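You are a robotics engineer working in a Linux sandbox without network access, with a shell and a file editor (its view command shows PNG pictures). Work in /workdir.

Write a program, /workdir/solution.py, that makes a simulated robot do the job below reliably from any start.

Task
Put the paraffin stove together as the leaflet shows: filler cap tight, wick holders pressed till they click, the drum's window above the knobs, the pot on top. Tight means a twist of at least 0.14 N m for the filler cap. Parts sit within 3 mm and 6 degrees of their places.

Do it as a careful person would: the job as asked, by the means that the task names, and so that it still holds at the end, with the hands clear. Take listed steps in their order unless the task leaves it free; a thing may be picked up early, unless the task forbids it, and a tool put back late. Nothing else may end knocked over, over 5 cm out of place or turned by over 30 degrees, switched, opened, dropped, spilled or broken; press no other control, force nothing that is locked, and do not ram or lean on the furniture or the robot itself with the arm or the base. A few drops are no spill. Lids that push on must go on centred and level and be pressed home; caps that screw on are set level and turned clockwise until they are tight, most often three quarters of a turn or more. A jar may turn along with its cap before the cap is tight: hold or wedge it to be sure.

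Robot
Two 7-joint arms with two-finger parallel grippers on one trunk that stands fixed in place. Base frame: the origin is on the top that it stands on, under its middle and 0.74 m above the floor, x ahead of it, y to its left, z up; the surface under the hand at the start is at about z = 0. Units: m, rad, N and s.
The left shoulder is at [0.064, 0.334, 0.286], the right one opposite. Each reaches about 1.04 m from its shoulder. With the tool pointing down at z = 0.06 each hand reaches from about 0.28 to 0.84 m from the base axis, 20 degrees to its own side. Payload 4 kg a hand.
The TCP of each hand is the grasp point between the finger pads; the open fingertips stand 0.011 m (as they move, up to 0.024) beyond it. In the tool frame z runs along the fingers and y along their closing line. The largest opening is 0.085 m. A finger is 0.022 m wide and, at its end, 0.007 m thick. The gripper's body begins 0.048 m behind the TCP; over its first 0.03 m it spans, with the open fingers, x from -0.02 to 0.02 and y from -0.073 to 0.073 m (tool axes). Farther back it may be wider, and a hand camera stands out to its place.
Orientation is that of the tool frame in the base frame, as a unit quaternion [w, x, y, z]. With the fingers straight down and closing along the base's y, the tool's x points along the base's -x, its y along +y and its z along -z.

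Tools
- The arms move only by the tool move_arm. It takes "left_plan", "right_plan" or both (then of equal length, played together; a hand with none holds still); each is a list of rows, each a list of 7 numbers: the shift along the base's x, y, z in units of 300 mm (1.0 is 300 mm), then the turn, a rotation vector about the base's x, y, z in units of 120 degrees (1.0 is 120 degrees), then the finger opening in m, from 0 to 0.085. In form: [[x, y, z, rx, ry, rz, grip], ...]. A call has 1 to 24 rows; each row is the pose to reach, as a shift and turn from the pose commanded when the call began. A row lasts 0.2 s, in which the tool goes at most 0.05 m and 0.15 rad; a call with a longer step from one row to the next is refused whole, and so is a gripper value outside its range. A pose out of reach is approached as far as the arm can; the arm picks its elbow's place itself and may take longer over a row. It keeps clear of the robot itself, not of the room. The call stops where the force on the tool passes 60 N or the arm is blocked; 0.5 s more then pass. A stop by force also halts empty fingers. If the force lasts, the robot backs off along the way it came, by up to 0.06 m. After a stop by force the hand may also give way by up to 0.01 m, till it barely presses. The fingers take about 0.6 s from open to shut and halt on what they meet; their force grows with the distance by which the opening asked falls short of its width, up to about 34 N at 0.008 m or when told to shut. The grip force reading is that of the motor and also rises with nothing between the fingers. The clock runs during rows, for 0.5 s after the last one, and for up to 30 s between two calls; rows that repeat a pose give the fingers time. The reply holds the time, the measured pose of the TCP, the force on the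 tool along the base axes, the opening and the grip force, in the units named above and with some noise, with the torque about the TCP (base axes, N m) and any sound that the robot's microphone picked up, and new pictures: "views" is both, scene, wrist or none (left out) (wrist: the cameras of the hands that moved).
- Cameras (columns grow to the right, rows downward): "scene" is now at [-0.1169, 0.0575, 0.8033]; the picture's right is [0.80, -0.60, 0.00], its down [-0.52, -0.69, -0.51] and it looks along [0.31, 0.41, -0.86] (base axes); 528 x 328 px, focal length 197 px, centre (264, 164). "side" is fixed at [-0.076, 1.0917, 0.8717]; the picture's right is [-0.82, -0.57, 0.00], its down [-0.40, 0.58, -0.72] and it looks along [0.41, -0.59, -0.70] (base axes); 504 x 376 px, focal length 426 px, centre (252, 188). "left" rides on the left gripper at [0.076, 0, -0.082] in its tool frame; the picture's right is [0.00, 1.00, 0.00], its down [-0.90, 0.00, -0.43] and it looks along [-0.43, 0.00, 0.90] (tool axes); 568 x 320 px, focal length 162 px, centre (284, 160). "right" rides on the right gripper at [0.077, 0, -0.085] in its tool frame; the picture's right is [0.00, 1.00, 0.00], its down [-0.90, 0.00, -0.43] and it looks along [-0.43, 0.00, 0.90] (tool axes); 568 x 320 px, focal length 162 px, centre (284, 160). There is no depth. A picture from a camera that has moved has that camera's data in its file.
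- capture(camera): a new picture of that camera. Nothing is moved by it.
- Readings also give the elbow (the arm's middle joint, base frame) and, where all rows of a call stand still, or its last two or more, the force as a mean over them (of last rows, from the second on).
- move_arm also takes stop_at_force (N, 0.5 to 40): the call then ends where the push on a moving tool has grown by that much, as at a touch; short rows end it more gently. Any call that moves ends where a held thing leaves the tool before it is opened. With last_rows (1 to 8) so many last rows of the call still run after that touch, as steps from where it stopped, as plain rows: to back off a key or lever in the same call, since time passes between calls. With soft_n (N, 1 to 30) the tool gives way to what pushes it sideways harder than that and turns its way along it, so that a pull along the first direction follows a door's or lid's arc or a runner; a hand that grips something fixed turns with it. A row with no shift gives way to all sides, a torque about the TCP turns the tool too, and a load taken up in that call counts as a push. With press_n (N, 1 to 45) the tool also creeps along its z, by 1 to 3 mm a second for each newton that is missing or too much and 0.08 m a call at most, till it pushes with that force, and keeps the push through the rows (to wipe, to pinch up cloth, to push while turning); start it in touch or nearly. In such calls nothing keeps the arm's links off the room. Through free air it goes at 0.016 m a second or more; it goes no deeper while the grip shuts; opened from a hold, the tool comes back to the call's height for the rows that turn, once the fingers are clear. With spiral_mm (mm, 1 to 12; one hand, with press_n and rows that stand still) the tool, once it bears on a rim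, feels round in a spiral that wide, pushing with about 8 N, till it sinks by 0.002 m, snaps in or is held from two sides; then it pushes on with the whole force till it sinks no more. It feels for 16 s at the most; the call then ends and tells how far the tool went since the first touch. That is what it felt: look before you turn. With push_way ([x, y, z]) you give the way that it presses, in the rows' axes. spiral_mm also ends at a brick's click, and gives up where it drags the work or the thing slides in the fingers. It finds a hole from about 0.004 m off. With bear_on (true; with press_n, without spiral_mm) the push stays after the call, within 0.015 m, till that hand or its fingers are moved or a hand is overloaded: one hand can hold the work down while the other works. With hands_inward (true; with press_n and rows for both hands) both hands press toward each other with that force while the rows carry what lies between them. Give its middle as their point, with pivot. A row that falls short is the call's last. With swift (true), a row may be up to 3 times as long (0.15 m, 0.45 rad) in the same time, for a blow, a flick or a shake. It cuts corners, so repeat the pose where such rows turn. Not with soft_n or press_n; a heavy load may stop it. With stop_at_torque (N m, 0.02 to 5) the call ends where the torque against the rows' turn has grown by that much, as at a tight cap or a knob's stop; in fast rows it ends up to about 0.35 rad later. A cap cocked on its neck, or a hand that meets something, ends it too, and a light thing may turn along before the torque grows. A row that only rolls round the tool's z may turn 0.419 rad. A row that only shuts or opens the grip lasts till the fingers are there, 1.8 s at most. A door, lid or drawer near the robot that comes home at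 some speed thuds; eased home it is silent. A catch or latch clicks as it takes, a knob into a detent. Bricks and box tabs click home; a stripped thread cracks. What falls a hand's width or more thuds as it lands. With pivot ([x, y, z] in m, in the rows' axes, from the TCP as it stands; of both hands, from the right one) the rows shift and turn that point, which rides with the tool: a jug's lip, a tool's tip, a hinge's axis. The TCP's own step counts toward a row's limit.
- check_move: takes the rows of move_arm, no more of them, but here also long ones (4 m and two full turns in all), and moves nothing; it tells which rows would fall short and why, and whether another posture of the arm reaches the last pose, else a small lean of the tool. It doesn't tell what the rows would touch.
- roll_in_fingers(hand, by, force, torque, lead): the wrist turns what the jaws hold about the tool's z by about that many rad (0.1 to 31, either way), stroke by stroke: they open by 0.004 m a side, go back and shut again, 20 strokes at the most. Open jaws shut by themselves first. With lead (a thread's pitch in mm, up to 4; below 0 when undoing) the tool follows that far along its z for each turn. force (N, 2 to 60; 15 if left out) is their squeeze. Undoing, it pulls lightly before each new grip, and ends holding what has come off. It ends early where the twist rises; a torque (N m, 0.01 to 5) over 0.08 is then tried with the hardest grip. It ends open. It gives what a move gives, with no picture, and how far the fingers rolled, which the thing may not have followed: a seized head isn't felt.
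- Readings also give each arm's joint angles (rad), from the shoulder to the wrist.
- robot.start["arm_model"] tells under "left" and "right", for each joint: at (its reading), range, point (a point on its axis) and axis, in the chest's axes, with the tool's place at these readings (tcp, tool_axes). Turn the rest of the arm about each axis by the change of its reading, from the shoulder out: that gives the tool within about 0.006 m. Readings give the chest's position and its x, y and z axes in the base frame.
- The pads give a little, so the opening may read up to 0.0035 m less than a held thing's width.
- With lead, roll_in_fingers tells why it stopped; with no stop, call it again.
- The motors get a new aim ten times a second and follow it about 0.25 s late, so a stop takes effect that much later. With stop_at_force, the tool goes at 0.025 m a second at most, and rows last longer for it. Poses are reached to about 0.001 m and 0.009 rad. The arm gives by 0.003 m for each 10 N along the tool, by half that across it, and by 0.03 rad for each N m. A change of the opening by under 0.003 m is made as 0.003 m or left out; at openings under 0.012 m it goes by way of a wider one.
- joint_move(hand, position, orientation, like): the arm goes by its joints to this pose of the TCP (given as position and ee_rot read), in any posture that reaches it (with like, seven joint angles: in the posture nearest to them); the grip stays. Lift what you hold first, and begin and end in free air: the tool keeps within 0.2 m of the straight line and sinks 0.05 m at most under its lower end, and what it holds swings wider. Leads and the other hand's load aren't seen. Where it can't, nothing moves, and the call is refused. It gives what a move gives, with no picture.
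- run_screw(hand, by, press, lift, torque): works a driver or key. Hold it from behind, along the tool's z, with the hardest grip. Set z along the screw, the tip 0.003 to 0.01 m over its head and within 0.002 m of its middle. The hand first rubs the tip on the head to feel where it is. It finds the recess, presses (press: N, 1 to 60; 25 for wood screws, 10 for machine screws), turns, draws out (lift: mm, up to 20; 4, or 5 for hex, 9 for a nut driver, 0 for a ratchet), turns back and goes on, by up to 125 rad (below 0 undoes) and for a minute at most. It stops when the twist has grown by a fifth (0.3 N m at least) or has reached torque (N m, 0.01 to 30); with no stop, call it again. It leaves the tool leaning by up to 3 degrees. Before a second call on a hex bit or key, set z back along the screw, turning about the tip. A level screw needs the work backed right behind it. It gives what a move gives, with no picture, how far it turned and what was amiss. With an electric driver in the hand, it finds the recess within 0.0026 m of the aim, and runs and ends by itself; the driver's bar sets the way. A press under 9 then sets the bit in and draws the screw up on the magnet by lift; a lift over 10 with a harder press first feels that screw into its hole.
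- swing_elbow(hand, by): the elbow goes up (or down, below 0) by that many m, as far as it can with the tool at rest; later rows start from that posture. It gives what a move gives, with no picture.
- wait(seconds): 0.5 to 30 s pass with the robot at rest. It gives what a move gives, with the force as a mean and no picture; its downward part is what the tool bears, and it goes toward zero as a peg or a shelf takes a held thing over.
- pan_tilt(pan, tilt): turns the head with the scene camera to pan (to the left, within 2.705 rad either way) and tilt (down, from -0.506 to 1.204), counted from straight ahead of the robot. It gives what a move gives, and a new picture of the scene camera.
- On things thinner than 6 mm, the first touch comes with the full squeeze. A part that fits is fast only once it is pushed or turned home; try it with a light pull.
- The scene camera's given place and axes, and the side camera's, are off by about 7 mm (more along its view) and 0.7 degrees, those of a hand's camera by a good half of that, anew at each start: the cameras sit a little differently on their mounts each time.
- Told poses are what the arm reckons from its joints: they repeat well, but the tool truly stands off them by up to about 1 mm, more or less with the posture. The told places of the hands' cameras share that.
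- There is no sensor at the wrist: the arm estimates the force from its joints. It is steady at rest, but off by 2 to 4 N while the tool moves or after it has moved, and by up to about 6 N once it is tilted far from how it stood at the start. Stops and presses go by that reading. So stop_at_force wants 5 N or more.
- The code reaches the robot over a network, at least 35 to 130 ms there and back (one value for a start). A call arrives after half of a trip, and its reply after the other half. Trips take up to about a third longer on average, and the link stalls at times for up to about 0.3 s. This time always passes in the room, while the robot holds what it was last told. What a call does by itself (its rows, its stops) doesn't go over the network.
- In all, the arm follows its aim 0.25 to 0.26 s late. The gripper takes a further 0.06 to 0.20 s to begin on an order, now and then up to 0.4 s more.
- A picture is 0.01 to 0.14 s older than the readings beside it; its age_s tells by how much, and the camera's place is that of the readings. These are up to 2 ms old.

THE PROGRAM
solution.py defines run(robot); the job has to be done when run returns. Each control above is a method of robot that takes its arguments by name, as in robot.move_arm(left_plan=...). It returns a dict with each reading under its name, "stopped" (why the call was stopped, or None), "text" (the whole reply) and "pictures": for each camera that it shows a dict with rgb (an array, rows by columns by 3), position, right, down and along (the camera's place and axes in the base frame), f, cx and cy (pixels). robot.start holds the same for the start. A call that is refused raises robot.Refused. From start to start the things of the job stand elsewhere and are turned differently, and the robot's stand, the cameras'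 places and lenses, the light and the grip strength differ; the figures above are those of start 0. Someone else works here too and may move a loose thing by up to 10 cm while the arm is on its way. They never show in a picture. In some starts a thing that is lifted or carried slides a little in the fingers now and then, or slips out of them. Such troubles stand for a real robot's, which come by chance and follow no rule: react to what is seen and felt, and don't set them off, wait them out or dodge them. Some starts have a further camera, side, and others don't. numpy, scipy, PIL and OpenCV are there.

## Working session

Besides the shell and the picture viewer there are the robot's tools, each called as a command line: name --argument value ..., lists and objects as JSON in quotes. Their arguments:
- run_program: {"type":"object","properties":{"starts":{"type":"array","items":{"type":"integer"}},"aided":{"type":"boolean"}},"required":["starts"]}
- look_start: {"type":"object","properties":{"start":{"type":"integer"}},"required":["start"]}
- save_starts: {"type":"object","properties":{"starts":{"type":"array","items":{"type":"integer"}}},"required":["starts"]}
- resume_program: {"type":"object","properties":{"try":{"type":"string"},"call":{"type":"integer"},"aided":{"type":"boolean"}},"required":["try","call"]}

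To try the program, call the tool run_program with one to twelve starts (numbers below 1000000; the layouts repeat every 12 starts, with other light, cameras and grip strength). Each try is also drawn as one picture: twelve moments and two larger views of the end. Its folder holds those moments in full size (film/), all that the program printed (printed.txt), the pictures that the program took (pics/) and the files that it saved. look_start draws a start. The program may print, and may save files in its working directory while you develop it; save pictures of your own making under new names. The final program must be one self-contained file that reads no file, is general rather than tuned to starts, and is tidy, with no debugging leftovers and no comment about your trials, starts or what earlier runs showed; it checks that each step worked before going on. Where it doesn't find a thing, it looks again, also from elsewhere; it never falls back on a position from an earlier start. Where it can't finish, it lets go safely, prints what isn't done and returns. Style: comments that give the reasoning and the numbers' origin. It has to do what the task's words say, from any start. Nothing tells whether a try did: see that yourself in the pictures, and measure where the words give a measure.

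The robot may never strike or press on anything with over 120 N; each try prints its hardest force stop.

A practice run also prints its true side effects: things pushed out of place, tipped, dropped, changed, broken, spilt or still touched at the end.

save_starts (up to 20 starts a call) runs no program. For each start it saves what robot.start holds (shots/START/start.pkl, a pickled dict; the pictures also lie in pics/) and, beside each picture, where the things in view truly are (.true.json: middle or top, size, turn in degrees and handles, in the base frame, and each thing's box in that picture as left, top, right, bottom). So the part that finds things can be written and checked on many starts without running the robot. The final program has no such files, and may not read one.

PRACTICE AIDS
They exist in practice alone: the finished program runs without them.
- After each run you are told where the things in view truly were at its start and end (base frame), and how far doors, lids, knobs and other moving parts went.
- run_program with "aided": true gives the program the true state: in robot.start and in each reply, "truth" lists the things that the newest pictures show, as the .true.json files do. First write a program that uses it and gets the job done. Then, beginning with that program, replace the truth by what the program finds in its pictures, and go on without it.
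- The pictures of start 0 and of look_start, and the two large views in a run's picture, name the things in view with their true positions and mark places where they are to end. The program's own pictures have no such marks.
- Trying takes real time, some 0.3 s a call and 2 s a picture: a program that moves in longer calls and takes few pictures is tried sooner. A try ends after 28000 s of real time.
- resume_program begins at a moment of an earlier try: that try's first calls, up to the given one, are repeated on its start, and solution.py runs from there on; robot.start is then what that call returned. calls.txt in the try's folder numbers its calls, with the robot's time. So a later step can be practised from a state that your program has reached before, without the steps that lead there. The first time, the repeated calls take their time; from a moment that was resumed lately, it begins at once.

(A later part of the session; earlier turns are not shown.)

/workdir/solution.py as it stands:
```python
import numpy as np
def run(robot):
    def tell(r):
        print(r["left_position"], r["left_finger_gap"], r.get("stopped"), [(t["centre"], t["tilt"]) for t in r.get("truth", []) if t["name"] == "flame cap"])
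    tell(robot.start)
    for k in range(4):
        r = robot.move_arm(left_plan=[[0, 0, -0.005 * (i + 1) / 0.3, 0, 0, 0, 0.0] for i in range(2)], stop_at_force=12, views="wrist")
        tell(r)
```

```bash
cd /workdir; ls; cp final_c.py solution.py; wc -l src/*.py
```

```text
__pycache__
build.sh
cast.pkl
dv.py
e1.py
e2.py
e3.py
e4.py
e5.py
e6.py
ed.py
fall.txt
final_a.py
final_b.py
final_c.py
g_tank.py
geo.py
lg.sh
lib0.py
mont.py
pics
pm.py
runs
shots
solution.py
src
src_b
src_c
start0
t1.py
t2.py
t_a.py
t_bal.py
t_bal2.py
t_cal.py
t_cast.py
t_clear.py
t_drum.py
t_drum2.py
t_e.py
t_end.py
t_end2.py
t_fall.py
t_fall2.py
t_find.py
t_fk.py
t_fk2.py
t_flame.py
t_hand.py
t_hold.py
t_hold2.py
t_hold3.py
t_ik.py
t_leaf.py
t_leaf2.py
t_marks.py
t_mask.py
t_mask2.py
t_plan.py
t_plan2.py
t_resc.py
t_resc2.py
t_resc3.py
t_route.py
t_route2.py
t_route3.py
t_route4.py
t_shape.py
t_shape2.py
t_stat.py
t_stray.py
t_swing.py
t_tq.py
t_turn.py
t_win.py
t_win2.py
v
x_drop.py
x_drop2.py
x_pot.py
x_room.py
x_yaw.py
   824 src/a_vision.py
   419 src/b_arm.py
   763 src/c_job.py
    62 src/d_dev.py
  2068 total
```

```bash
cd /workdir; cat src/a_vision.py
```

```text
"""Puts the paraffin stove together in the leaflet's order.

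Every thing has a model of its edges.  A hand's camera fits these models to
its pictures: on the trays, in the fingers and on the stove.  A planner picks
the hand, turn and lean that reach a part and its seat without touching
anything else.  Each step is checked before the next: the grip by the fingers'
opening, the seat by its height and by a picture, a wick holder by its click
and the filler cap by the twist that it bears.  A part that was moved or has
slipped is looked for again, and is stood up first if it has fallen over.

Units are m, rad and N; poses are 4 x 4 matrices.
"""
from contextlib import suppress

import cv2
import numpy as np
from scipy.ndimage import distance_transform_edt
from scipy.optimize import least_squares
from scipy.spatial.transform import Rotation

UP = np.array([0.0, 0.0, 1.0])
rad = np.radians
norm = np.linalg.norm


class Trouble(Exception):
    """A step did not work; the text says what was seen or felt."""


class Blocked(Trouble):
    """No hand has the room, or the reach, to take a part."""


# ---------------------------------------------------------------- poses

def pose(place=(0, 0, 0), turn=(0, 0, 0)):
    """The pose at a place, turned by a rotation vector."""
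    T = np.eye(4)
    T[:3, :3] = cv2.Rodrigues(np.array(turn, float))[0]
    T[:3, 3] = place
    return T


def upright(place, yaw=0.0):
    return pose(place, (0, 0, yaw))


def inv(T):
    return np.linalg.inv(T)


def apply(T, points):
    return points @ T[:3, :3].T + T[:3, 3]


def yaw_of(T):
    return np.arctan2(T[1, 0] - T[0, 1], T[0, 0] + T[1, 1])


def turn_of(T):
    return Rotation.from_matrix(T[:3, :3]).as_rotvec()


def wrap(angle, period=2 * np.pi):
    return (angle + period / 2) % period - period / 2


def radial(angle):
    """Level unit vectors at these angles from x."""
    angle = np.asarray(angle, float)
    return np.stack([np.cos(angle), np.sin(angle), 0 * angle], -1)


def unit(v):
    return v / np.maximum(norm(v, axis=-1, keepdims=True), 1e-12)


def best_of(options):
    """That one of the tuples whose first item is the greatest."""
    return max(options, key=lambda option: option[0])


def grid(*axes):
    """All combinations of the axes' values, one to a row."""
    return np.stack(np.meshgrid(*axes, indexing="ij"), -1).reshape(-1, len(axes))


def span(half, step):
    """Values a step apart from -half to half."""
    n = int(round(half / step))
    return np.arange(-n, n + 1) * step


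# ---------------------------------------------------------------- shapes

# An edge's contrast: weights on (red, green, blue) whose sum is larger inside
# the edge than outside.  ANY is for edges whose sign depends on the light.
ANY = np.zeros(3)
LIGHT = np.array([0.58, 0.58, 0.58])
WHITE = np.array([0.3, 0.3, 0.9])
BRASS = np.array([1.0, 0.0, -0.6])      # against enamel, even in a highlight
NO_BLUE = np.array([0.3, 0.0, -1.1])    # brass against tray and table
TEAL = np.array([-1.2, 0.3, 0.3])
FRAME = np.array([0.8, 0.0, -1.2])      # brass against cream; blind to the panes' edges beside it
PANE = np.array([-1.0, -0.3, 0.7])      # dark against brass; blind to the frame's edge


class Shape:
    """The edges and the bulk of a thing, in its own frame (origin at its foot).

    lathes: turned bodies as (x, y, bore, outline's contrast, [(r, z), ...]),
        the outer profile from the foot up.
    rings: level circles that show as edges, (x, y, r, z, contrast).
    lines: other edges, (points, outward directions, contrast, test); the test
        tells from the direction to the eye where a point shows.
    bulk: further upright tubes that hide things and are in the hand's way.
    """

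    def __init__(self, lathes, rings, lines=(), bulk=()):
        self.lathes, self.rings, self.lines = lathes, rings, lines
        solids = list(bulk)
        for x, y, bore, _, profile in lathes:
            for (r0, z0), (r1, z1) in zip(profile, profile[1:]):
                n = 1 + int(abs(r1 - r0) / 0.003)
                r, z = np.linspace(r0, r1, n + 1), np.linspace(z0, z1, n + 1)
                solids += [(x, y, bore, min(r[i:i + 2]), z[i], z[i + 1]) for i in range(n) if z1 > z0]
        self.solids = np.array(solids)      # upright tubes: x, y, inner r, outer r, foot, top
        self.radius = (norm(self.solids[:, :2], axis=1) + self.solids[:, 3]).max()
        self.height = self.solids[:, 5].max()

    def edges(self, eye, step, with_lines):
        """Rows of (point, tangent, outward direction, contrast) as seen from the eye."""
        rows = [np.zeros((0, 12))]

        def add(point, tangent, out, contrast):
            rows.append(np.hstack(np.broadcast_arrays(point, tangent, out, contrast)))

        def circle(r):
            n = max(16, int(2 * np.pi * r / step))
            return radial(np.arange(n) * 2 * np.pi / n)

        for x, y, r, z, contrast in self.rings:
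            out = circle(r)
            add([x, y, z] + r * out, np.cross(UP, out), out, contrast)
        for x, y, _, contrast, profile in self.lathes:
            if contrast is None:
                continue
            e = eye - [x, y, 0]
            below = (0.0, -1.0)
            for (r0, z0), (r1, z1) in zip(profile, profile[1:]):
                face = (z1 - z0, r0 - r1)   # the band's normal: outward and upward parts
                # A corner of the profile is outline where one of its two faces looks at the eye.
                out = circle(r0)
                front = [nr * (out @ e - r0) + nz * (e[2] - z0) > 0 for nr, nz in (below, face)]
                out = out[front[0] != front[1]]
                add([x, y, z0] + r0 * out, np.cross(UP, out), out, contrast)
                below = face
                # The band itself is outline along the two lines where the view grazes it.
                cosine = (r0 - face[1] / max(face[0], 1e-9) * (e[2] - z0)) / max(norm(e[:2]), 1e-9)
                n = int((z1 - z0) / step + 0.5)
                if abs(cosine) < 0.9 and n:
                    t = (np.arange(n)[:, None] + 0.5) / n
                    for out in radial(np.arctan2(e[1], e[0]) + np.arccos(cosine) * np.array([-1, 1])):
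                        along = (r1 - r0) * out + (z1 - z0) * UP
                        add([x, y, z0] + r0 * out + t * along, unit(along), out, contrast)
        for points, out, contrast, test in self.lines if with_lines else ():
            keep = test(unit(eye - points), points, out) & (np.arange(len(points)) % max(1, round(step / 0.001)) == 0)
            add(points[keep], unit(np.gradient(points, axis=0))[keep], out[keep], contrast)
        return np.vstack(rows)

    def hides(self, points, eye):
        """Which points have some of this body between them and the eye; its skin of 0.3 mm doesn't count."""
        x, y, inner, outer, foot, top = self.solids.T[:, :, None]
        ray = eye - points
        rise = np.where(np.abs(ray[:, 2]) < 1e-6, 1e-6, ray[:, 2])
        ends = (foot + 3e-4 - points[:, 2]) / rise, (top - 3e-4 - points[:, 2]) / rise
        t0, t1 = np.maximum(np.minimum(*ends), 0), np.minimum(np.maximum(*ends), 1)
        px, py = points[:, 0] - x, points[:, 1] - y
        nearest = -(px * ray[:, 0] + py * ray[:, 1]) / np.maximum((ray[:, :2] ** 2).sum(1), 1e-12)
        r0, r1, least = (np.hypot(px + t * ray[:, 0], py + t * ray[:, 1])
                         for t in (t0, t1, np.clip(nearest, t0, np.maximum(t0, t1))))
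        return ((t1 > t0) & (least < outer - 3e-4) & (np.maximum(r0, r1) > inner + 3e-4)).any(0)

    def distance(self, points):
        """How far the points (of any array shape) lie outside this body."""
        best = np.full(points.shape[:-1], np.inf)
        for x, y, inner, outer, foot, top in self.solids:
            r = np.hypot(points[..., 0] - x, points[..., 1] - y)
            side = np.maximum(r - outer, inner - r) if inner else r - outer
            level = np.maximum(points[..., 2] - top, foot - points[..., 2])
            outside = np.hypot(np.maximum(side, 0), np.maximum(level, 0))
            best = np.minimum(best, outside + np.minimum(np.maximum(side, level), 0))
        return best


def stretch(a, b):
    """Points a millimetre apart from a to b."""
    return np.linspace(a, b, int(norm(np.subtract(b, a)) / 0.001) + 2)


# The sizes of the things were measured on close pictures of them.  The wick tubes and the filler neck
# are given in the tank's frame; a tray's floor lies so high over the table.
TUBES = 0.037 * radial(rad([90, 210, 330]))
NECK = np.array([0.126, 0.0, 0.0])
TRAY_FLOOR = 0.006


def tank_shape(x0=-0.091, x1=0.157, half=0.0867, corner=0.035, top=0.0473):
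    """Origin under the middle of the brass ring, x toward the filler neck, knobs at -y."""
    centres = np.array([[x1 - corner, half - corner, top], [x0 + corner, half - corner, top],
                        [x0 + corner, corner - half, top], [x1 - corner, corner - half, top]])
    points, outs = [], []
    for i, centre in enumerate(centres):
        arc = radial(rad(90 * i + np.linspace(1, 89, 46)))
        side = stretch(centre, centres[(i + 1) % 4])
        outs += [arc, np.tile(radial(rad(90 * i + 90)), (len(side), 1))]
        points += [centre + corner * arc, side + corner * outs[-1]]
    # The top's border is a sharp edge only where the wall under it faces away.
    border = (np.vstack(points), np.vstack(outs), TEAL, lambda eye, _, out: (eye * out).sum(1) < -0.05)
    lathes = [(x, y, 0, None, [(0.010, 0.05), (0.010, 0.078)]) for x, y, _ in TUBES]
    lathes += [(0, 0, 0.062, None, [(0.0645, 0.05), (0.0645, 0.0605)]),
               (NECK[0], 0, 0, None, [(0.016, 0.05), (0.016, 0.0604), (0.010, 0.0604), (0.010, 0.072)])]
    rings = [(0, 0, 0.0645, 0.0605, BRASS), (0, 0, 0.062, 0.0605, -BRASS),
             (NECK[0], 0, 0.010, 0.072, BRASS), (NECK[0], 0, 0.016, 0.0604, BRASS)]
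    rings += [(x, y, 0.010, 0.078, BRASS) for x, y, _ in TUBES]
    bulk = [(x, y, 0, corner, 0, top) for x, y, _ in centres]
    bulk += [(x, 0, 0, half, 0, top) for x in (x0 + half, x1 - half)]
    return Shape(lathes, rings, [border], bulk)


def drum_shape():
    """The window lies at -y: a brass frame round two dark panes, as (from, to, foot, top) on the wall."""
    def on_wall(a, b):
        s, z = stretch(a, b).T
        return 0.070 * radial(s / 0.070 - np.pi / 2) + z[:, None] * UP

    def in_sight(eye, points, _):
        return (eye * unit(points * [1, 1, 0])).sum(1) > 0.1

    lines = []
    for left, right, low, high, contrast in ((-0.0255, 0.0255, 0.0294, 0.0695, FRAME),
                                             (-0.0212, -0.0015, 0.0336, 0.0651, PANE),
                                             (0.0015, 0.0212, 0.0336, 0.0651, PANE)):
        for sign, s, z in ((-1, left, low), (1, right, high)):
            side, level = on_wall((s, low), (s, high)), on_wall((left, z), (right, z))
            lines += [(side, sign * unit(np.cross(UP, side)), contrast, in_sight),
                      (level, np.tile(sign * UP, (len(level), 1)), contrast, in_sight)]
    return Shape([(0, 0, 0.0665, ANY, [(0.070, 0), (0.070, 0.110)])],
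                 [(0, 0, 0.070, 0.110, LIGHT), (0, 0, 0.0665, 0.110, -LIGHT), (0, 0, 0.0665, 0, ANY)], lines)


def grate_shape(half=0.0036, hub=0.0187, inner=0.0568):
    """A ring whose lip sinks into the drum, and six spokes, one of them along x."""
    lines = []
    for k in range(6):
        for sign in (-1, 1):
            out = sign * radial(rad(60 * k + 90))
            points = stretch(0.024 * radial(rad(60 * k)), 0.050 * radial(rad(60 * k))) + half * out + 0.022 * UP
            lines.append((points, np.tile(out, (len(points), 1)), ANY, lambda eye, *_: eye[:, 2] > 0))
    spokes = [(*(r * radial(rad(60 * k)))[:2], 0, half + 0.0005, 0.012, 0.022)
              for k in range(6) for r in np.arange(0.022, inner, 0.007)]
    return Shape([(0, 0, inner, None, [(0.064, 0), (0.064, 0.009), (0.072, 0.009), (0.072, 0.022)])],
                 [(0, 0, r, 0.022, ANY) for r in (0.072, inner, hub)],
                 lines, [(0, 0, 0, hub, 0.012, 0.022)] + spokes)


SHAPES = {
    "tank": tank_shape(),
    "wick holder": Shape(
        [(0, 0, 0.0117, NO_BLUE, [(0.0204, 0), (0.0204, 0.0048), (0.016, 0.007), (0.016, 0.030)]),
         (0, 0, 0.0117, None, [(0.0151, 0.030), (0.0151, 0.036)])],
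        [(0, 0, 0.0151, 0.036, WHITE), (0, 0, 0.0117, 0.036, -WHITE)]),
    "filler cap": Shape(
        [(0, 0, 0, NO_BLUE, [(0.0164, 0), (0.0164, 0.0177), (0.0143, 0.021)])],
        [(0, 0, 0.0143, 0.021, ANY)]),
    "flame cap": Shape(
        [(0, 0, 0, ANY, [(0.0205, 0), (0.0205, 0.0543)])],
        [(0, 0, 0.0205, 0.0543, ANY), (0, 0, 0.0205, 0.046, -WHITE), (0, 0, 0.0205, 0.015, WHITE)]),   # a matt sleeve
    "drum": drum_shape(),
    "grate": grate_shape(),
    "pot": Shape(
        [(0, 0, 0, ANY, [(0.0274, 0), (0.0365, 0.0143), (0.0388, 0.0335), (0.0342, 0.0538),
                         (0.0257, 0.0698), (0.0269, 0.0921)]),
         (0, 0, 0, None, [(0.0089, 0.0921), (0.0089, 0.108)])],
        [(0, 0, 0.0269, 0.0921, ANY), (0, 0, 0.0089, 0.108, ANY)]),
}
# A part that lies catches the light otherwise, and shows the dark opening in its foot, which tells its ends apart.
LYING = {
    "wick holder": Shape(
        [(0, 0, 0.0117, ANY, [(0.0204, 0), (0.0204, 0.0048), (0.016, 0.0052), (0.016, 0.030), (0.0151, 0.036)])],
        [(0, 0, 0.016, 0.030, ANY), (0, 0, 0.0151, 0.036, ANY), (0, 0, 0.0117, 0.036, -LIGHT),
         (0, 0, 0.0117, 0, -LIGHT)]),
    "filler cap": Shape(
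        [(0, 0, 0, ANY, [(0.0164, 0), (0.0164, 0.0177), (0.0143, 0.021)])],
        [(0, 0, 0.0143, 0.021, ANY), (0, 0, 0.011, 0, -LIGHT)]),
    "flame cap": Shape(
        [(0, 0, 0, ANY, [(0.0205, 0), (0.0205, 0.0543)])],
        [(0, 0, 0.0205, 0.0543, ANY), (0, 0, 0.0172, 0, -LIGHT)]),
}
# A material that a thing must show on a circle (r, z); the edges of tank and drum are proof enough.
MARKS = {"wick holder": ("brass", 0.0185, 0.005), "filler cap": ("brass", 0.008, 0.021),
         "flame cap": ("grey", 0.012, 0.055), "grate": ("dark", 0.0645, 0.022), "pot": ("dark", 0.018, 0.092)}
# After what turn about its axis a thing looks the same; 0 for any.
PERIOD = {"tank": 2 * np.pi, "drum": 2 * np.pi, "grate": np.pi / 3}


def finger_tip(gap):
    """How far the fingertips stand beyond the TCP: they swing on links of 0.057 m."""
    return np.sqrt(0.057 ** 2 - (gap / 2 - 0.005) ** 2) - 0.032


def finger_boxes(gap):
    """The fingers, their links and the palm as boxes (low corner, high corner) in the tool frame.

    The sizes are the gripper's stated ones, filled in from how it shows in the pictures.
    """
    y, tip = gap / 2, finger_tip(gap)
    one = [((-0.011, y, tip - 0.038), (0.011, y + 0.008, tip)),
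           ((-0.0135, y, tip - 0.06), (0.0135, y + 0.026, tip - 0.036)),
           ((-0.02, min(y, 0.02), -0.10), (0.02, max(y + 0.033, 0.064), tip - 0.048))]
    other = [((a[0], -b[1], a[2]), (b[0], -a[1], b[2])) for a, b in one]
    return np.array(one + other + [((-0.0375, -0.043, -0.13), (0.0375, 0.043, -0.066))])
< truncated lines 323-538 >
...[3:]) for m in moves]) @ inv(frame)
    score = np.zeros(len(moves))
    for view in views:
        edges = Edges(view, riders(thing, things), things, spacing=4.0)
        if len(edges.points):
            score += edges.score(motions)
    thing.pose = motions[score.argmax()] @ thing.pose
    return score.max()


def fit(thing, things, views, slack, hand=None, reaches=(3, 2, 1.5, 1.5)):
    """Moves the thing, with what rides on it, till its edges lie on those in the views.

    slack: how far it is expected to be off, as shift and turn about its foot (0: fixed).
    With a hand, the mount of that hand's camera is fitted too, with its stated error as the slack.
    reaches: how many pixels from the model the edges are sought, round by round.
    """
    sigma = np.r_[slack, [0.008] * 3 + [0.012] * 3 if hand else [0] * 6]
    free = np.flatnonzero(sigma)
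    foot, mount, x = thing.place, hand and hand.mount, np.zeros(12)
    first = pose(-foot) @ thing.pose

    def put(x):
        thing.pose = pose(foot + x[:3], x[3:6]) @ first
        if hand:
            hand.mount = mount @ pose(x[6:9], x[9:])

    for reach in reaches:
        found = [e for e in (Edges(v, riders(thing, things), things) for v in views) if len(e.points)]
        if not found:
            break
        own = [apply(inv(thing.pose), e.points) for e in found]
        offset, strength = np.hstack([e.match(reach) for e in found])

        def shifts(x):
            put(x)
            return np.hstack([((e.view.project(apply(thing.pose, p)) - e.pixels) * e.across).sum(1)
                              for e, p in zip(found, own)])

        J = np.array([shifts(x + 1e-5 * np.eye(12)[i]) / 1e-5 for i in free]).T
        step = np.zeros(len(free))
        for _ in range(6):      # Gauss-Newton with Cauchy weights, so that wrong matches count little
            w = np.clip((strength - 4) / 20, 0, 1) / (1 + ((offset - J @ step) / (0.3 * reach)) ** 2)
            step = np.linalg.solve(J.T * w @ J + np.diag(sigma[free] ** -2.0),
                                   J.T * w @ offset - x[free] / sigma[free] ** 2)
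        x[free] += step
        put(x)


def support(group, things, views):
    """The share of the group's visible edge points that lie on an edge; under 40 points count less.

    On an edge is within a pixel of a step of 7 grey levels, which is more than the grain makes.
    A model in its right place has about 0.6 to 0.9.
    """
    good = total = 0
    for view in views:
        edges = Edges(view, group, things)
        if len(edges.points):
            offset, strength = edges.match(2.5)
            good, total = good + np.sum((np.abs(offset) < 0.9) & (strength > 7)), total + len(offset)
    return good / max(total, 40)


def share(material, points, things, views):
    """The share of the points in sight that have the material's colour (None if none is in sight)."""
    values = []
    for view in views:
        values += list(sample(view.colour(material), view.project(points[view.shows(points, things)])))
    return np.mean(values) if values else None


def ring_votes(thing, things, views, near, reach, cell=0.002):
    """Places within reach of `near` where the upright thing's rings show, the likeliest first.

    Each picture is laid flat at a ring's height; there, edges vote for the
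    middles that they run round.
    """
    axis = span(reach + 0.08, cell)
    plane = (grid(axis, axis, [0.0]) + [near[0], near[1], thing.place[2]]).reshape(len(axis), len(axis), 3)
    rings = {}
    for rider in riders(thing, things):
        for x, y, r, z, _ in rider.shape.rings:
            centre = apply(inv(thing.pose) @ rider.pose, np.array([x, y, z]))
            if norm(centre[:2]) < 0.004 and z > 0:
                rings.setdefault(centre[2], []).append(r)
    votes, seen = 0, 0.3
    for z, radii in rings.items():
        x, y = np.meshgrid(*[span(max(radii) + cell, cell)] * 2, indexing="ij")
        band = sum(np.maximum(1 - np.abs(np.hypot(x, y) - r) / cell, 0) / r for r in radii)
        band, angle = (band / band.sum()).astype(np.float32), 2 * np.arctan2(y, x).astype(np.float32)
        for view in views:
            pixels = view.project(plane + z * UP)
            flat, shown = sample(view.rgb, pixels), sample(view.open, pixels)
            gx, gy = cv2.Sobel(flat, -1, 0, 1), cv2.Sobel(flat, -1, 1, 0)
            xx, yy, xy = ((a * b) @ np.ones(3, np.float32) for a, b in ((gx, gx), (gy, gy), (gx, gy)))
            weight = shown / (xx + yy + 60 ** 2)       # all clear edges weigh alike, and the grain little
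            votes = votes + (cv2.filter2D((xx - yy) * weight, -1, band * np.cos(angle))
                             + cv2.filter2D(2 * xy * weight, -1, band * np.sin(angle)))
            seen = seen + cv2.filter2D(shown, -1, band)
    votes = votes / seen * (norm(plane[..., :2] - near[:2], axis=-1) < reach)
    peaks = (votes == cv2.dilate(votes, np.ones((9, 9)))) & (votes > 0.12)
    return plane[peaks][np.argsort(-votes[peaks])]


def overlaps(thing, things):
    """Whether the thing's middle lies where another thing stands."""
    middle = thing.middle * [1, 1, 0]
    for other in things:
        if other is not thing and other.parent is None:
            solids = other.shape.solids
            feet = apply(other.pose, np.c_[solids[:, :2], solids[:, 4:].mean(1)]) * [1, 1, 0]
            if (norm(feet - middle, axis=1) < solids[:, 3] + 0.008).any():
                return True
    return False


def plausible(thing, things, views, least):
    """Whether the views show the thing where it is thought to be, by its edges and its colour.

    A third of the marked circle is enough, since highlights and shade take the colour from the rest.
    """
    material, r, z = MARKS.get(thing.kind, (None, 0, 0))
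    points = apply(thing.pose, r * radial(np.arange(24) * np.pi / 12) + (z + 0.001) * UP)
    colour = share(material, points, things, views) if material and not thing.fallen else None
    return (colour is None or colour > 0.35) and support(riders(thing, things), things, views) > least


def read_window(drum, things, views):
    """Turns the drum's model to where its window shows as a dark patch on the wall; tells if it does.

    If it doesn't, the window is supposed in the middle of the wall's unseen part.
    """
    angles = rad(np.arange(0, 360, 2))
    outward = radial(angles) @ drum.pose[:3, :3].T
    dark, seen = np.zeros(180), np.zeros(180)
    for view in views:
        # Each spot is compared with the bare wall above it, which has the same light.
        points = [apply(drum.pose, 0.0705 * radial(angles) + z * UP) for z in (0.084, 0.042, 0.049, 0.056)]
        wall, *greens = sample(view.rgb, view.project(np.array(points)))[..., 1] + 1
        for spots, green in zip(points[1:], greens):
            shown = view.shows(spots, things) & view.shows(points[0], things)
            shown &= (unit(view.eye - spots) * outward).sum(1) > 0.1
            dark, seen = dark + shown * np.clip((0.85 - green / wall) / 0.2, 0, 1), seen + shown
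    # The panes span 34 degrees; cream wall has to show beside them.  A perfect match scores 2.
    apart = np.abs(wrap(angles[:, None] - angles))
    template = (apart < rad(15)) / 15 - ((apart > rad(23)) & (apart < rad(35))) / 12
    score = template @ ((2 * dark - seen) / np.maximum(seen, 1))
    found = score.max() > 1.2
    if not found:
        score = np.cos(apart) @ (seen == 0)
    drum.pose = drum.pose @ upright((0, 0, 0), angles[score.argmax()] + np.pi / 2)
    if found:
        search(drum, things, views, grid(*[[0]] * 5, span(rad(10), rad(1))))
        fit(drum, things, views, [0.002, 0.002, 0, 0, 0, 0.05])
    return found


def settle(thing, things, views, turn=0.0, sink=0.0):
    """Fits a standing thing that is up to 0.01 m, and up to `turn`, off its supposed pose."""
    step = 0.9 * min(norm(v.eye - thing.place) for v in views) / views[0].f      # about a pixel
    shifts = grid(*[span(0.01, max(step, 0.001))] * 2, [0], [0], [0], [0])
    search(thing, things, views, shifts)
    if turn and thing.kind in ("tank", "grate"):
        first, options = thing.pose, []
        for yaw in span(turn, rad(20)):     # which edges show, and how they run, changes with the turn
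            thing.pose = first @ upright((0, 0, 0), yaw)
            score = search(thing, things, views, grid(*[[0]] * 5, span(min(turn, rad(10.5)), rad(1.5))))
            options.append((score, thing.pose))
        thing.pose = best_of(options)[1]
        search(thing, things, views, shifts)
    fit(thing, things, views, [0.004, 0.004, sink, 0, 0, 0.03 * thing.turns])


def stand(thing, things, views):
    """Sets a free thing on the tray's floor or on the table, whichever shows round it; tells if one does.

    Tank and drum need no such proof; seen from above, the drum hides the floor round it.
    """
    ring = thing.place * [1, 1, 0] + (thing.shape.radius + 0.01) * radial(np.arange(36) * np.pi / 18)
    tray, table = (share(m, ring, things, views) or 0 for m in ("tray", "table"))
    floor = 0.0 if table > tray or thing.kind == "tank" else TRAY_FLOOR
    thing.pose = upright([*thing.place[:2], floor], yaw_of(thing.pose))
    return tray + table > 0.3 or thing.kind not in MARKS


def find(thing, things, views, near, reach, sink=0.0):
    """Looks for an upright thing within reach of a place.  Leaves its pose as it was if it fails.

    sink: how far its height may be off, as it is with a camera that is not calibrated yet.
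    """
    before = thing.pose
    options = [(0.0, before)]
    thing.pose = upright([*before[:2, 3], 0.0 if thing.kind == "tank" else TRAY_FLOOR], yaw_of(before))
    for place in ring_votes(thing, things, views, near, reach)[:15]:
        thing.pose = upright(place, yaw_of(before))
        if overlaps(thing, things) or not stand(thing, things, views):
            continue
        settle(thing, things, views, PERIOD.get(thing.kind, 0) / 2, sink)
        # Off the plain trays there are patterns, which fit up to half of any model's edges by chance.
        least = 0.5 if thing.kind == "tank" or thing.place[2] > TRAY_FLOOR / 2 else 0.6
        if plausible(thing, things, views, least) and not overlaps(thing, things):
            options.append((support(riders(thing, things), things, views), thing.pose))
            if options[-1][0] > 0.65:       # more than one small part's outline has in common with another's
                break
    thing.pose = best_of(options)[1]
    return len(options) > 1


def find_fallen(part, things, views, spot):
    """Looks within 0.024 m of a spot for a part that leans or lies; tells if it shows, in whatever pose.

    Its axis is tried in all directions, 22.5 degrees apart, each time resting on the floor.  The best
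    few are fitted freely, since it may lie on a tray's rim; each mm by which they then miss the floor
    counts against them.  They have to beat the present pose clearly.
    """
    options, guesses = [(support([part], things, views) + 0.05, part.pose)], []
    part.pose = pose(spot)
    stand(part, things, views)
    floor, shifts = part.place[2], grid(*[span(0.024, 0.002)] * 2, [0], [0], [0], [0])
    for tilt in rad(np.arange(0, 181, 22.5)):
        for yaw in np.linspace(0, 2 * np.pi, max(1, round(16 * np.sin(tilt))), endpoint=False):
            part.pose = upright((0, 0, 0), yaw) @ pose(turn=(0, tilt, 0))
            part.pose = pose([*(spot - part.middle)[:2], floor - part.lowest]) @ part.pose
            search(part, things, views, shifts)
            guesses.append((support([part], things, views), part.pose))
    for _, guess in sorted(guesses, key=lambda guess: -guess[0])[:12]:
        part.pose = guess
        fit(part, things, views, [0.005, 0.005, 0.004, 0.2, 0.2, 0.2], reaches=(4, 3, 2, 1.5, 1.5))
        if not overlaps(part, things):
            options.append((support([part], things, views) - 15 * abs(part.lowest - floor), part.pose))
    score, part.pose = best_of(options)
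    if not part.fallen:
        part.pose = upright([*part.middle[:2], floor])
    return score > 0.5


def follow(thing, things, views):
    """Measures a standing thing anew; tells if it still shows.

    It is sought within 2 mm, then within 0.01 m, then as far as someone may have moved it (0.1 m).
    """
    before, kept = thing.pose, support(riders(thing, things), things, views)
    fit(thing, things, views, [0.0015, 0.0015, 0, 0, 0, 0.01 * thing.turns])
    if support(riders(thing, things), things, views) > max(0.65, kept - 0.1):
        return True
    settle(thing, things, views, rad(4))
    if plausible(thing, things, views, max(0.45, kept + 0.15)):
        return True
    thing.pose = before     # a poor view is no reason to change a good measure
    # In the hand's shadow few edges show; if it is found nowhere else, its colour has to do.
    return (plausible(thing, things, views, 0.33) or find(thing, things, views, thing.place, 0.13)
            or thing.kind in MARKS and plausible(thing, things, views, 0.15))


def follow_held(part, things, view, pads):
    """Measures how a held part sits between the pads (a pose): it mostly stays, may slide down, and seldom turns.

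    Each of these is tried in turn unless the fit is `good` already; the rarer it is, the more support
    it has to gain (`doubt`).  One picture tells distance badly, so a fit that has the part rise is not believed.
    """
    kept = part.pose
    options = [(support([part], things, [view]) + 0.12, kept)]
    slides = grid([0], [0], np.arange(-0.02, -0.001, 0.0005), [0], [0], [0])
    turns = grid(span(0.003, 0.0015), [0], np.arange(0, 0.013, 0.0015), [0], span(0.3, 0.05), [0])
    for moves, frame, sink, doubt, good in ((np.zeros((1, 6)), kept, 0, 0, 1), (slides, kept, 0.002, 0.03, 0.8),
                                            (turns, pads, 0.002, 0.15, 0.65)):
        if best_of(options)[0] < good:
            part.pose = kept
            search(part, things, [view], moves, frame)
            fit(part, things, [view], [0.002, 0.002, sink, 0.06, 0.06, 0.02 * (part.kind in PERIOD)])
            if part.place[2] < kept[2, 3] + 0.001:
                options.append((support([part], things, [view]) - doubt, part.pose))
    part.pose = best_of(options)[1]
    DEV["options"] = options  #DEV


def follow_swing(part, things, view, pads):
    """Measures a held part that has swung, by any angle up to 110 degrees, about the line between the pads."""
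    kept, options = part.pose, []
    moves = grid(span(0.006, 0.002), [0], span(0.006, 0.002), [0], span(rad(4), rad(2)), [0])
    for angle in span(rad(110), rad(10)):
        part.pose = pads @ pose(turn=(0, angle, 0)) @ inv(pads) @ kept
        search(part, things, [view], moves, pads)
        fit(part, things, [view], [0.002, 0.002, 0.002, 0.03, 0.03, 0.03])
        options.append((support([part], things, [view]), part.pose))
    part.pose = best_of(options)[1]
```

```bash
cd /workdir; sed -n 320,542p src/a_vision.py
```

```text
           ((-0.02, min(y, 0.02), -0.10), (0.02, max(y + 0.033, 0.064), tip - 0.048))]
    other = [((a[0], -b[1], a[2]), (b[0], -a[1], b[2])) for a, b in one]
    return np.array(one + other + [((-0.0375, -0.043, -0.13), (0.0375, 0.043, -0.066))])


class Thing:
    """A thing in the room.  It stands free, or rides on a parent: a hand or the tank."""

    def __init__(self, kind, local, parent=None):
        self.kind, self.local, self.parent = kind, local, parent
        self.home = None        # where its foot last stood flat on a tray or the table
        self.checked = False    # whether it has been found to sit right on the stove

    @property
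    def shape(self):
        lies = self.kind in LYING and self.parent is None and self.tilt > rad(45)
        return (LYING if lies else SHAPES)[self.kind]

    @property
    def pose(self):
        return self.local if self.parent is None else self.parent.pose @ self.local

    @pose.setter
    def pose(self, T):
        self.local = T if self.parent is None else inv(self.parent.pose) @ T

    @property
    def place(self):
        return self.pose[:3, 3]

    @property
    def middle(self):
        return apply(self.pose, self.shape.height / 2 * UP)

    @property
    def lowest(self):
        """The height of a turned part's lowest point."""
        r, heights = self.shape.solids[:, 3:4], self.shape.solids[:, 4:]
        return self.place[2] + (heights * np.cos(self.tilt) - r * np.sin(self.tilt)).min()

    @property
    def tilt(self):
        return np.arccos(np.clip(self.pose[2, 2], -1, 1))

    @property
    def grounded(self):
        """Whether it is loose on a tray or the table, and not up on the stove."""
        return self.parent is None and self.lowest < 0.03

    @property
    def fallen(self):
        return self.parent is None and self.tilt > rad(8)

    @property
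    def turns(self):
        """Whether a turn about the vertical changes its look."""
        return self.kind in PERIOD or self.fallen

    def attach(self, parent):
        T = self.pose
        self.parent = parent
        self.pose = T


# ---------------------------------------------------------------- pictures

# The table's red/green and blue/green, as a mean over many cameras.
TABLE = np.array([0.83, 1.0, 0.885], np.float32)
# Least and most red/green, blue/green and green, once the cast is taken out.  Ratios ignore light and shade.
MATERIALS = {
    "table": ((0.72, 0.8, 35), (0.89, 0.95, 256)),
    "tray": ((0.98, 0.64, 35), (1.2, 0.88, 256)),
    "teal": ((0.0, 0.7, 25), (0.66, 1.2, 256)),
    "brass": ((0.9, 0.0, 20), (2.5, 0.62, 257)),
    "grey": ((0.86, 0.89, 20), (1.08, 1.2, 257)),
    "dark": ((0.85, 0.92, 10), (1.1, 1.25, 150)),
}


def balanced(rgb):
    """Takes out a camera's colour cast, which is up to 10 %; the table shows in any picture and is the reference.

    White things may come within that range of the table's colour too, but are redder by 0.12.
    """
    smooth = cv2.GaussianBlur(rgb, (0, 0), 1.0) + 1
    ratios = smooth / smooth[..., 1:2]
    table = ratios[(np.abs(ratios / TABLE - 1) < 0.14).all(-1) & (smooth[..., 1] > 50)]
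    if table.size < 0.03 * rgb.size:
        return rgb
    return rgb * TABLE / np.median(table[table[:, 0] < np.percentile(table[:, 0], 15) + 0.05], axis=0)


def told_pose(picture):
    """The camera's pose as a picture tells it: x to the right, y down, z along the view."""
    T = np.eye(4)
    T[:3] = np.array([picture[k] for k in ("right", "down", "along", "position")]).T
    T[:3, :3] = Rotation.from_matrix(T[:3, :3]).as_matrix()
    return T


def sample(image, pixels):
    """The image's values at pixel positions of any array shape; zero outside."""
    flat = pixels.reshape(-1, 2).astype(np.float32)
    padded = np.resize(flat, (-(-len(flat) // 1024) or 1, 1024, 2))     # remap takes no very long rows
    values = cv2.remap(image, padded, None, cv2.INTER_LINEAR)
    return values.reshape((-1,) + image.shape[2:])[:len(flat)].reshape(pixels.shape[:-1] + image.shape[2:])


class View:
    """One picture.  That of a hand's camera takes its pose from the tool and the mount."""

    def __init__(self, picture, hand=None):
        self.rgb = cv2.GaussianBlur(balanced(np.asarray(picture["rgb"], np.float32)), (0, 0), 0.5)
        self.f, self.centre = picture["f"], np.array([picture["cx"], picture["cy"]]) - 0.5
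        self.hand, self.base = hand, told_pose(picture) if hand is None else hand.pose
        self.open = np.zeros(self.rgb.shape[:2], np.float32)      # 1 where the room shows
        self.open[4:-4, 4:-4] = 1
        self.masks = {}
        if hand is not None:
            margin = 0.002 if hand.calibrated else 0.012       # how far off the camera's mount may be
            for low, high in finger_boxes(hand.gap):
                corners = grid(*np.array([low - margin, high + margin]).T)
                depth = apply(inv(hand.mount), corners)[:, 2]
                corners[:, 2] += np.maximum(0.008 - depth, 0) / hand.mount[2, 2]      # keeps them ahead of the lens
                outline = cv2.convexHull(self.project(apply(self.base, corners)).astype(np.int32))
                cv2.fillConvexPoly(self.open, outline, 0)

    @property
    def pose(self):
        return self.base if self.hand is None else self.base @ self.hand.mount

    @property
    def eye(self):
        return self.pose[:3, 3]

    def project(self, points):
        seen = apply(inv(self.pose), points)
        pixels = seen[..., :2] / np.maximum(seen[..., 2:], 0.005) * self.f + self.centre
        return np.where(seen[..., 2:] > 0.005, pixels, -1e4)

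    def shows(self, points, things):
        """Which points lie in the picture, behind neither the fingers nor one of the things."""
        seen = sample(self.open, self.project(points)) > 0.99
        for thing in things:
            back = inv(thing.pose)
            seen[seen] = ~thing.shape.hides(apply(back, points[seen]), apply(back, self.eye))
        return seen

    def colour(self, material):
        """1 where the picture has that material's colour."""
        if material not in self.masks:
            r, g, b = cv2.GaussianBlur(self.rgb, (0, 0), 0.6).transpose(2, 0, 1) + 1
            low, high = MATERIALS[material]
            self.masks[material] = cv2.inRange(np.dstack([r / g, b / g, g]), low, high) / np.float32(255) * self.open
        return self.masks[material]


class Edges:
    """The edge points of some things that a view should show, in the base frame, `spacing` pixels apart.

    A rider's window or spokes count only once its turn on the tank has been checked.  Else they
    would turn the tank's model along, and the check would compare the part with itself.
    """

    def __init__(self, view, group, things, spacing=2.0):
        rows = []
        for thing in group:
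            T = thing.pose
            eye = apply(inv(T), view.eye)
            step = spacing * norm(eye - thing.shape.height * UP) / view.f
            e = thing.shape.edges(eye, step, thing is group[0] or thing.checked)
            rows.append(np.hstack([apply(T, e[:, :3]), e[:, 3:6] @ T[:3, :3].T, e[:, 6:9] @ T[:3, :3].T, e[:, 9:]]))
        rows = np.vstack(rows)
        rows = rows[view.shows(rows[:, :3], things)]
        self.view, self.points, self.contrast = view, rows[:, :3], rows[:, 9:]
        self.pixels = view.project(self.points)
        self.along = unit(view.project(self.points + 1e-4 * rows[:, 3:6]) - self.pixels)
        across = self.along[:, ::-1] * [1, -1]
        outward = view.project(self.points + 1e-4 * rows[:, 6:9]) - self.pixels
        self.across = across * np.sign((outward * across).sum(1, keepdims=True) + 1e-12)

    def strength(self, step):
        """A colour step (inside less outside; edge points first) in the sense expected."""
        contrast = self.contrast.reshape((len(step),) + (1,) * (step.ndim - 2) + (3,))
        return np.where(contrast.any(-1), (step * contrast).sum(-1), norm(step, axis=-1))

    def score(self, motions):
        """For each motion of the things, how many points then lie on a fitting edge; 30 grey levels count in full."""
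        moved = np.einsum("mij,nj->nmi", motions[:, :3, :3], self.points) + motions[:, :3, 3]
        pixels = self.view.project(moved)
        across, along = (sample(self.view.rgb, pixels - d[:, None]) - sample(self.view.rgb, pixels + d[:, None])
                         for d in (self.across, self.along))
        fits = np.clip((self.strength(across) - norm(along, axis=-1)) / 30, 0, 1)
        return (fits * sample(self.view.open, pixels)).sum(0)

    def match(self, reach):
        """For each point, how many pixels outward the picture's edge lies, and how strong it is."""
        t = span(reach + 1, 0.5)
        line = self.pixels[:, None] + self.across[:, None] * t[:, None]
        profile = sum(sample(self.view.rgb, line + k * self.along[:, None]) for k in (-1, 0, 1)) / 3
        g, t = self.strength(profile[:, :-2] - profile[:, 2:]), t[2:-2]
        a, b, c = g[:, :-2], g[:, 1:-1], g[:, 2:]
        rank = np.where((b >= a) & (b > c), b * np.exp(-(t / reach) ** 2), 0)
        best = np.arange(len(g)), rank.argmax(1)
        a, b, c = a[best], b[best], c[best]     # a parabola through these puts the peak between the samples
        return t[best[1]] + 0.25 * (a - c) / np.minimum(a - 2 * b + c, -1e-6), np.where(rank[best] > 0, b, 0)


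def riders(thing, things):
    """The thing and what rides on it, but for the burners once the drum keeps them in the dark."""
    group = [t for t in things if t.parent is thing]
    dark = ("wick holder", "flame cap") if any(t.kind == "drum" for t in group) else ()
    return [thing] + [t for t in group if t.kind not in dark]


def search(thing, things, views, moves, frame=None):
    """Applies the small move (shift and turn in a frame, or about its foot) that fits best; returns its score."""
    frame = pose(thing.place) if frame is None else frame
    motions = frame @ np.array([pose(m[:3], m[3:]) for m in moves]) @ inv(frame)
    score = np.zeros(len(moves))
    for view in views:
        edges = Edges(view, riders(thing, things), things, spacing=4.0)
        if len(edges.points):
```

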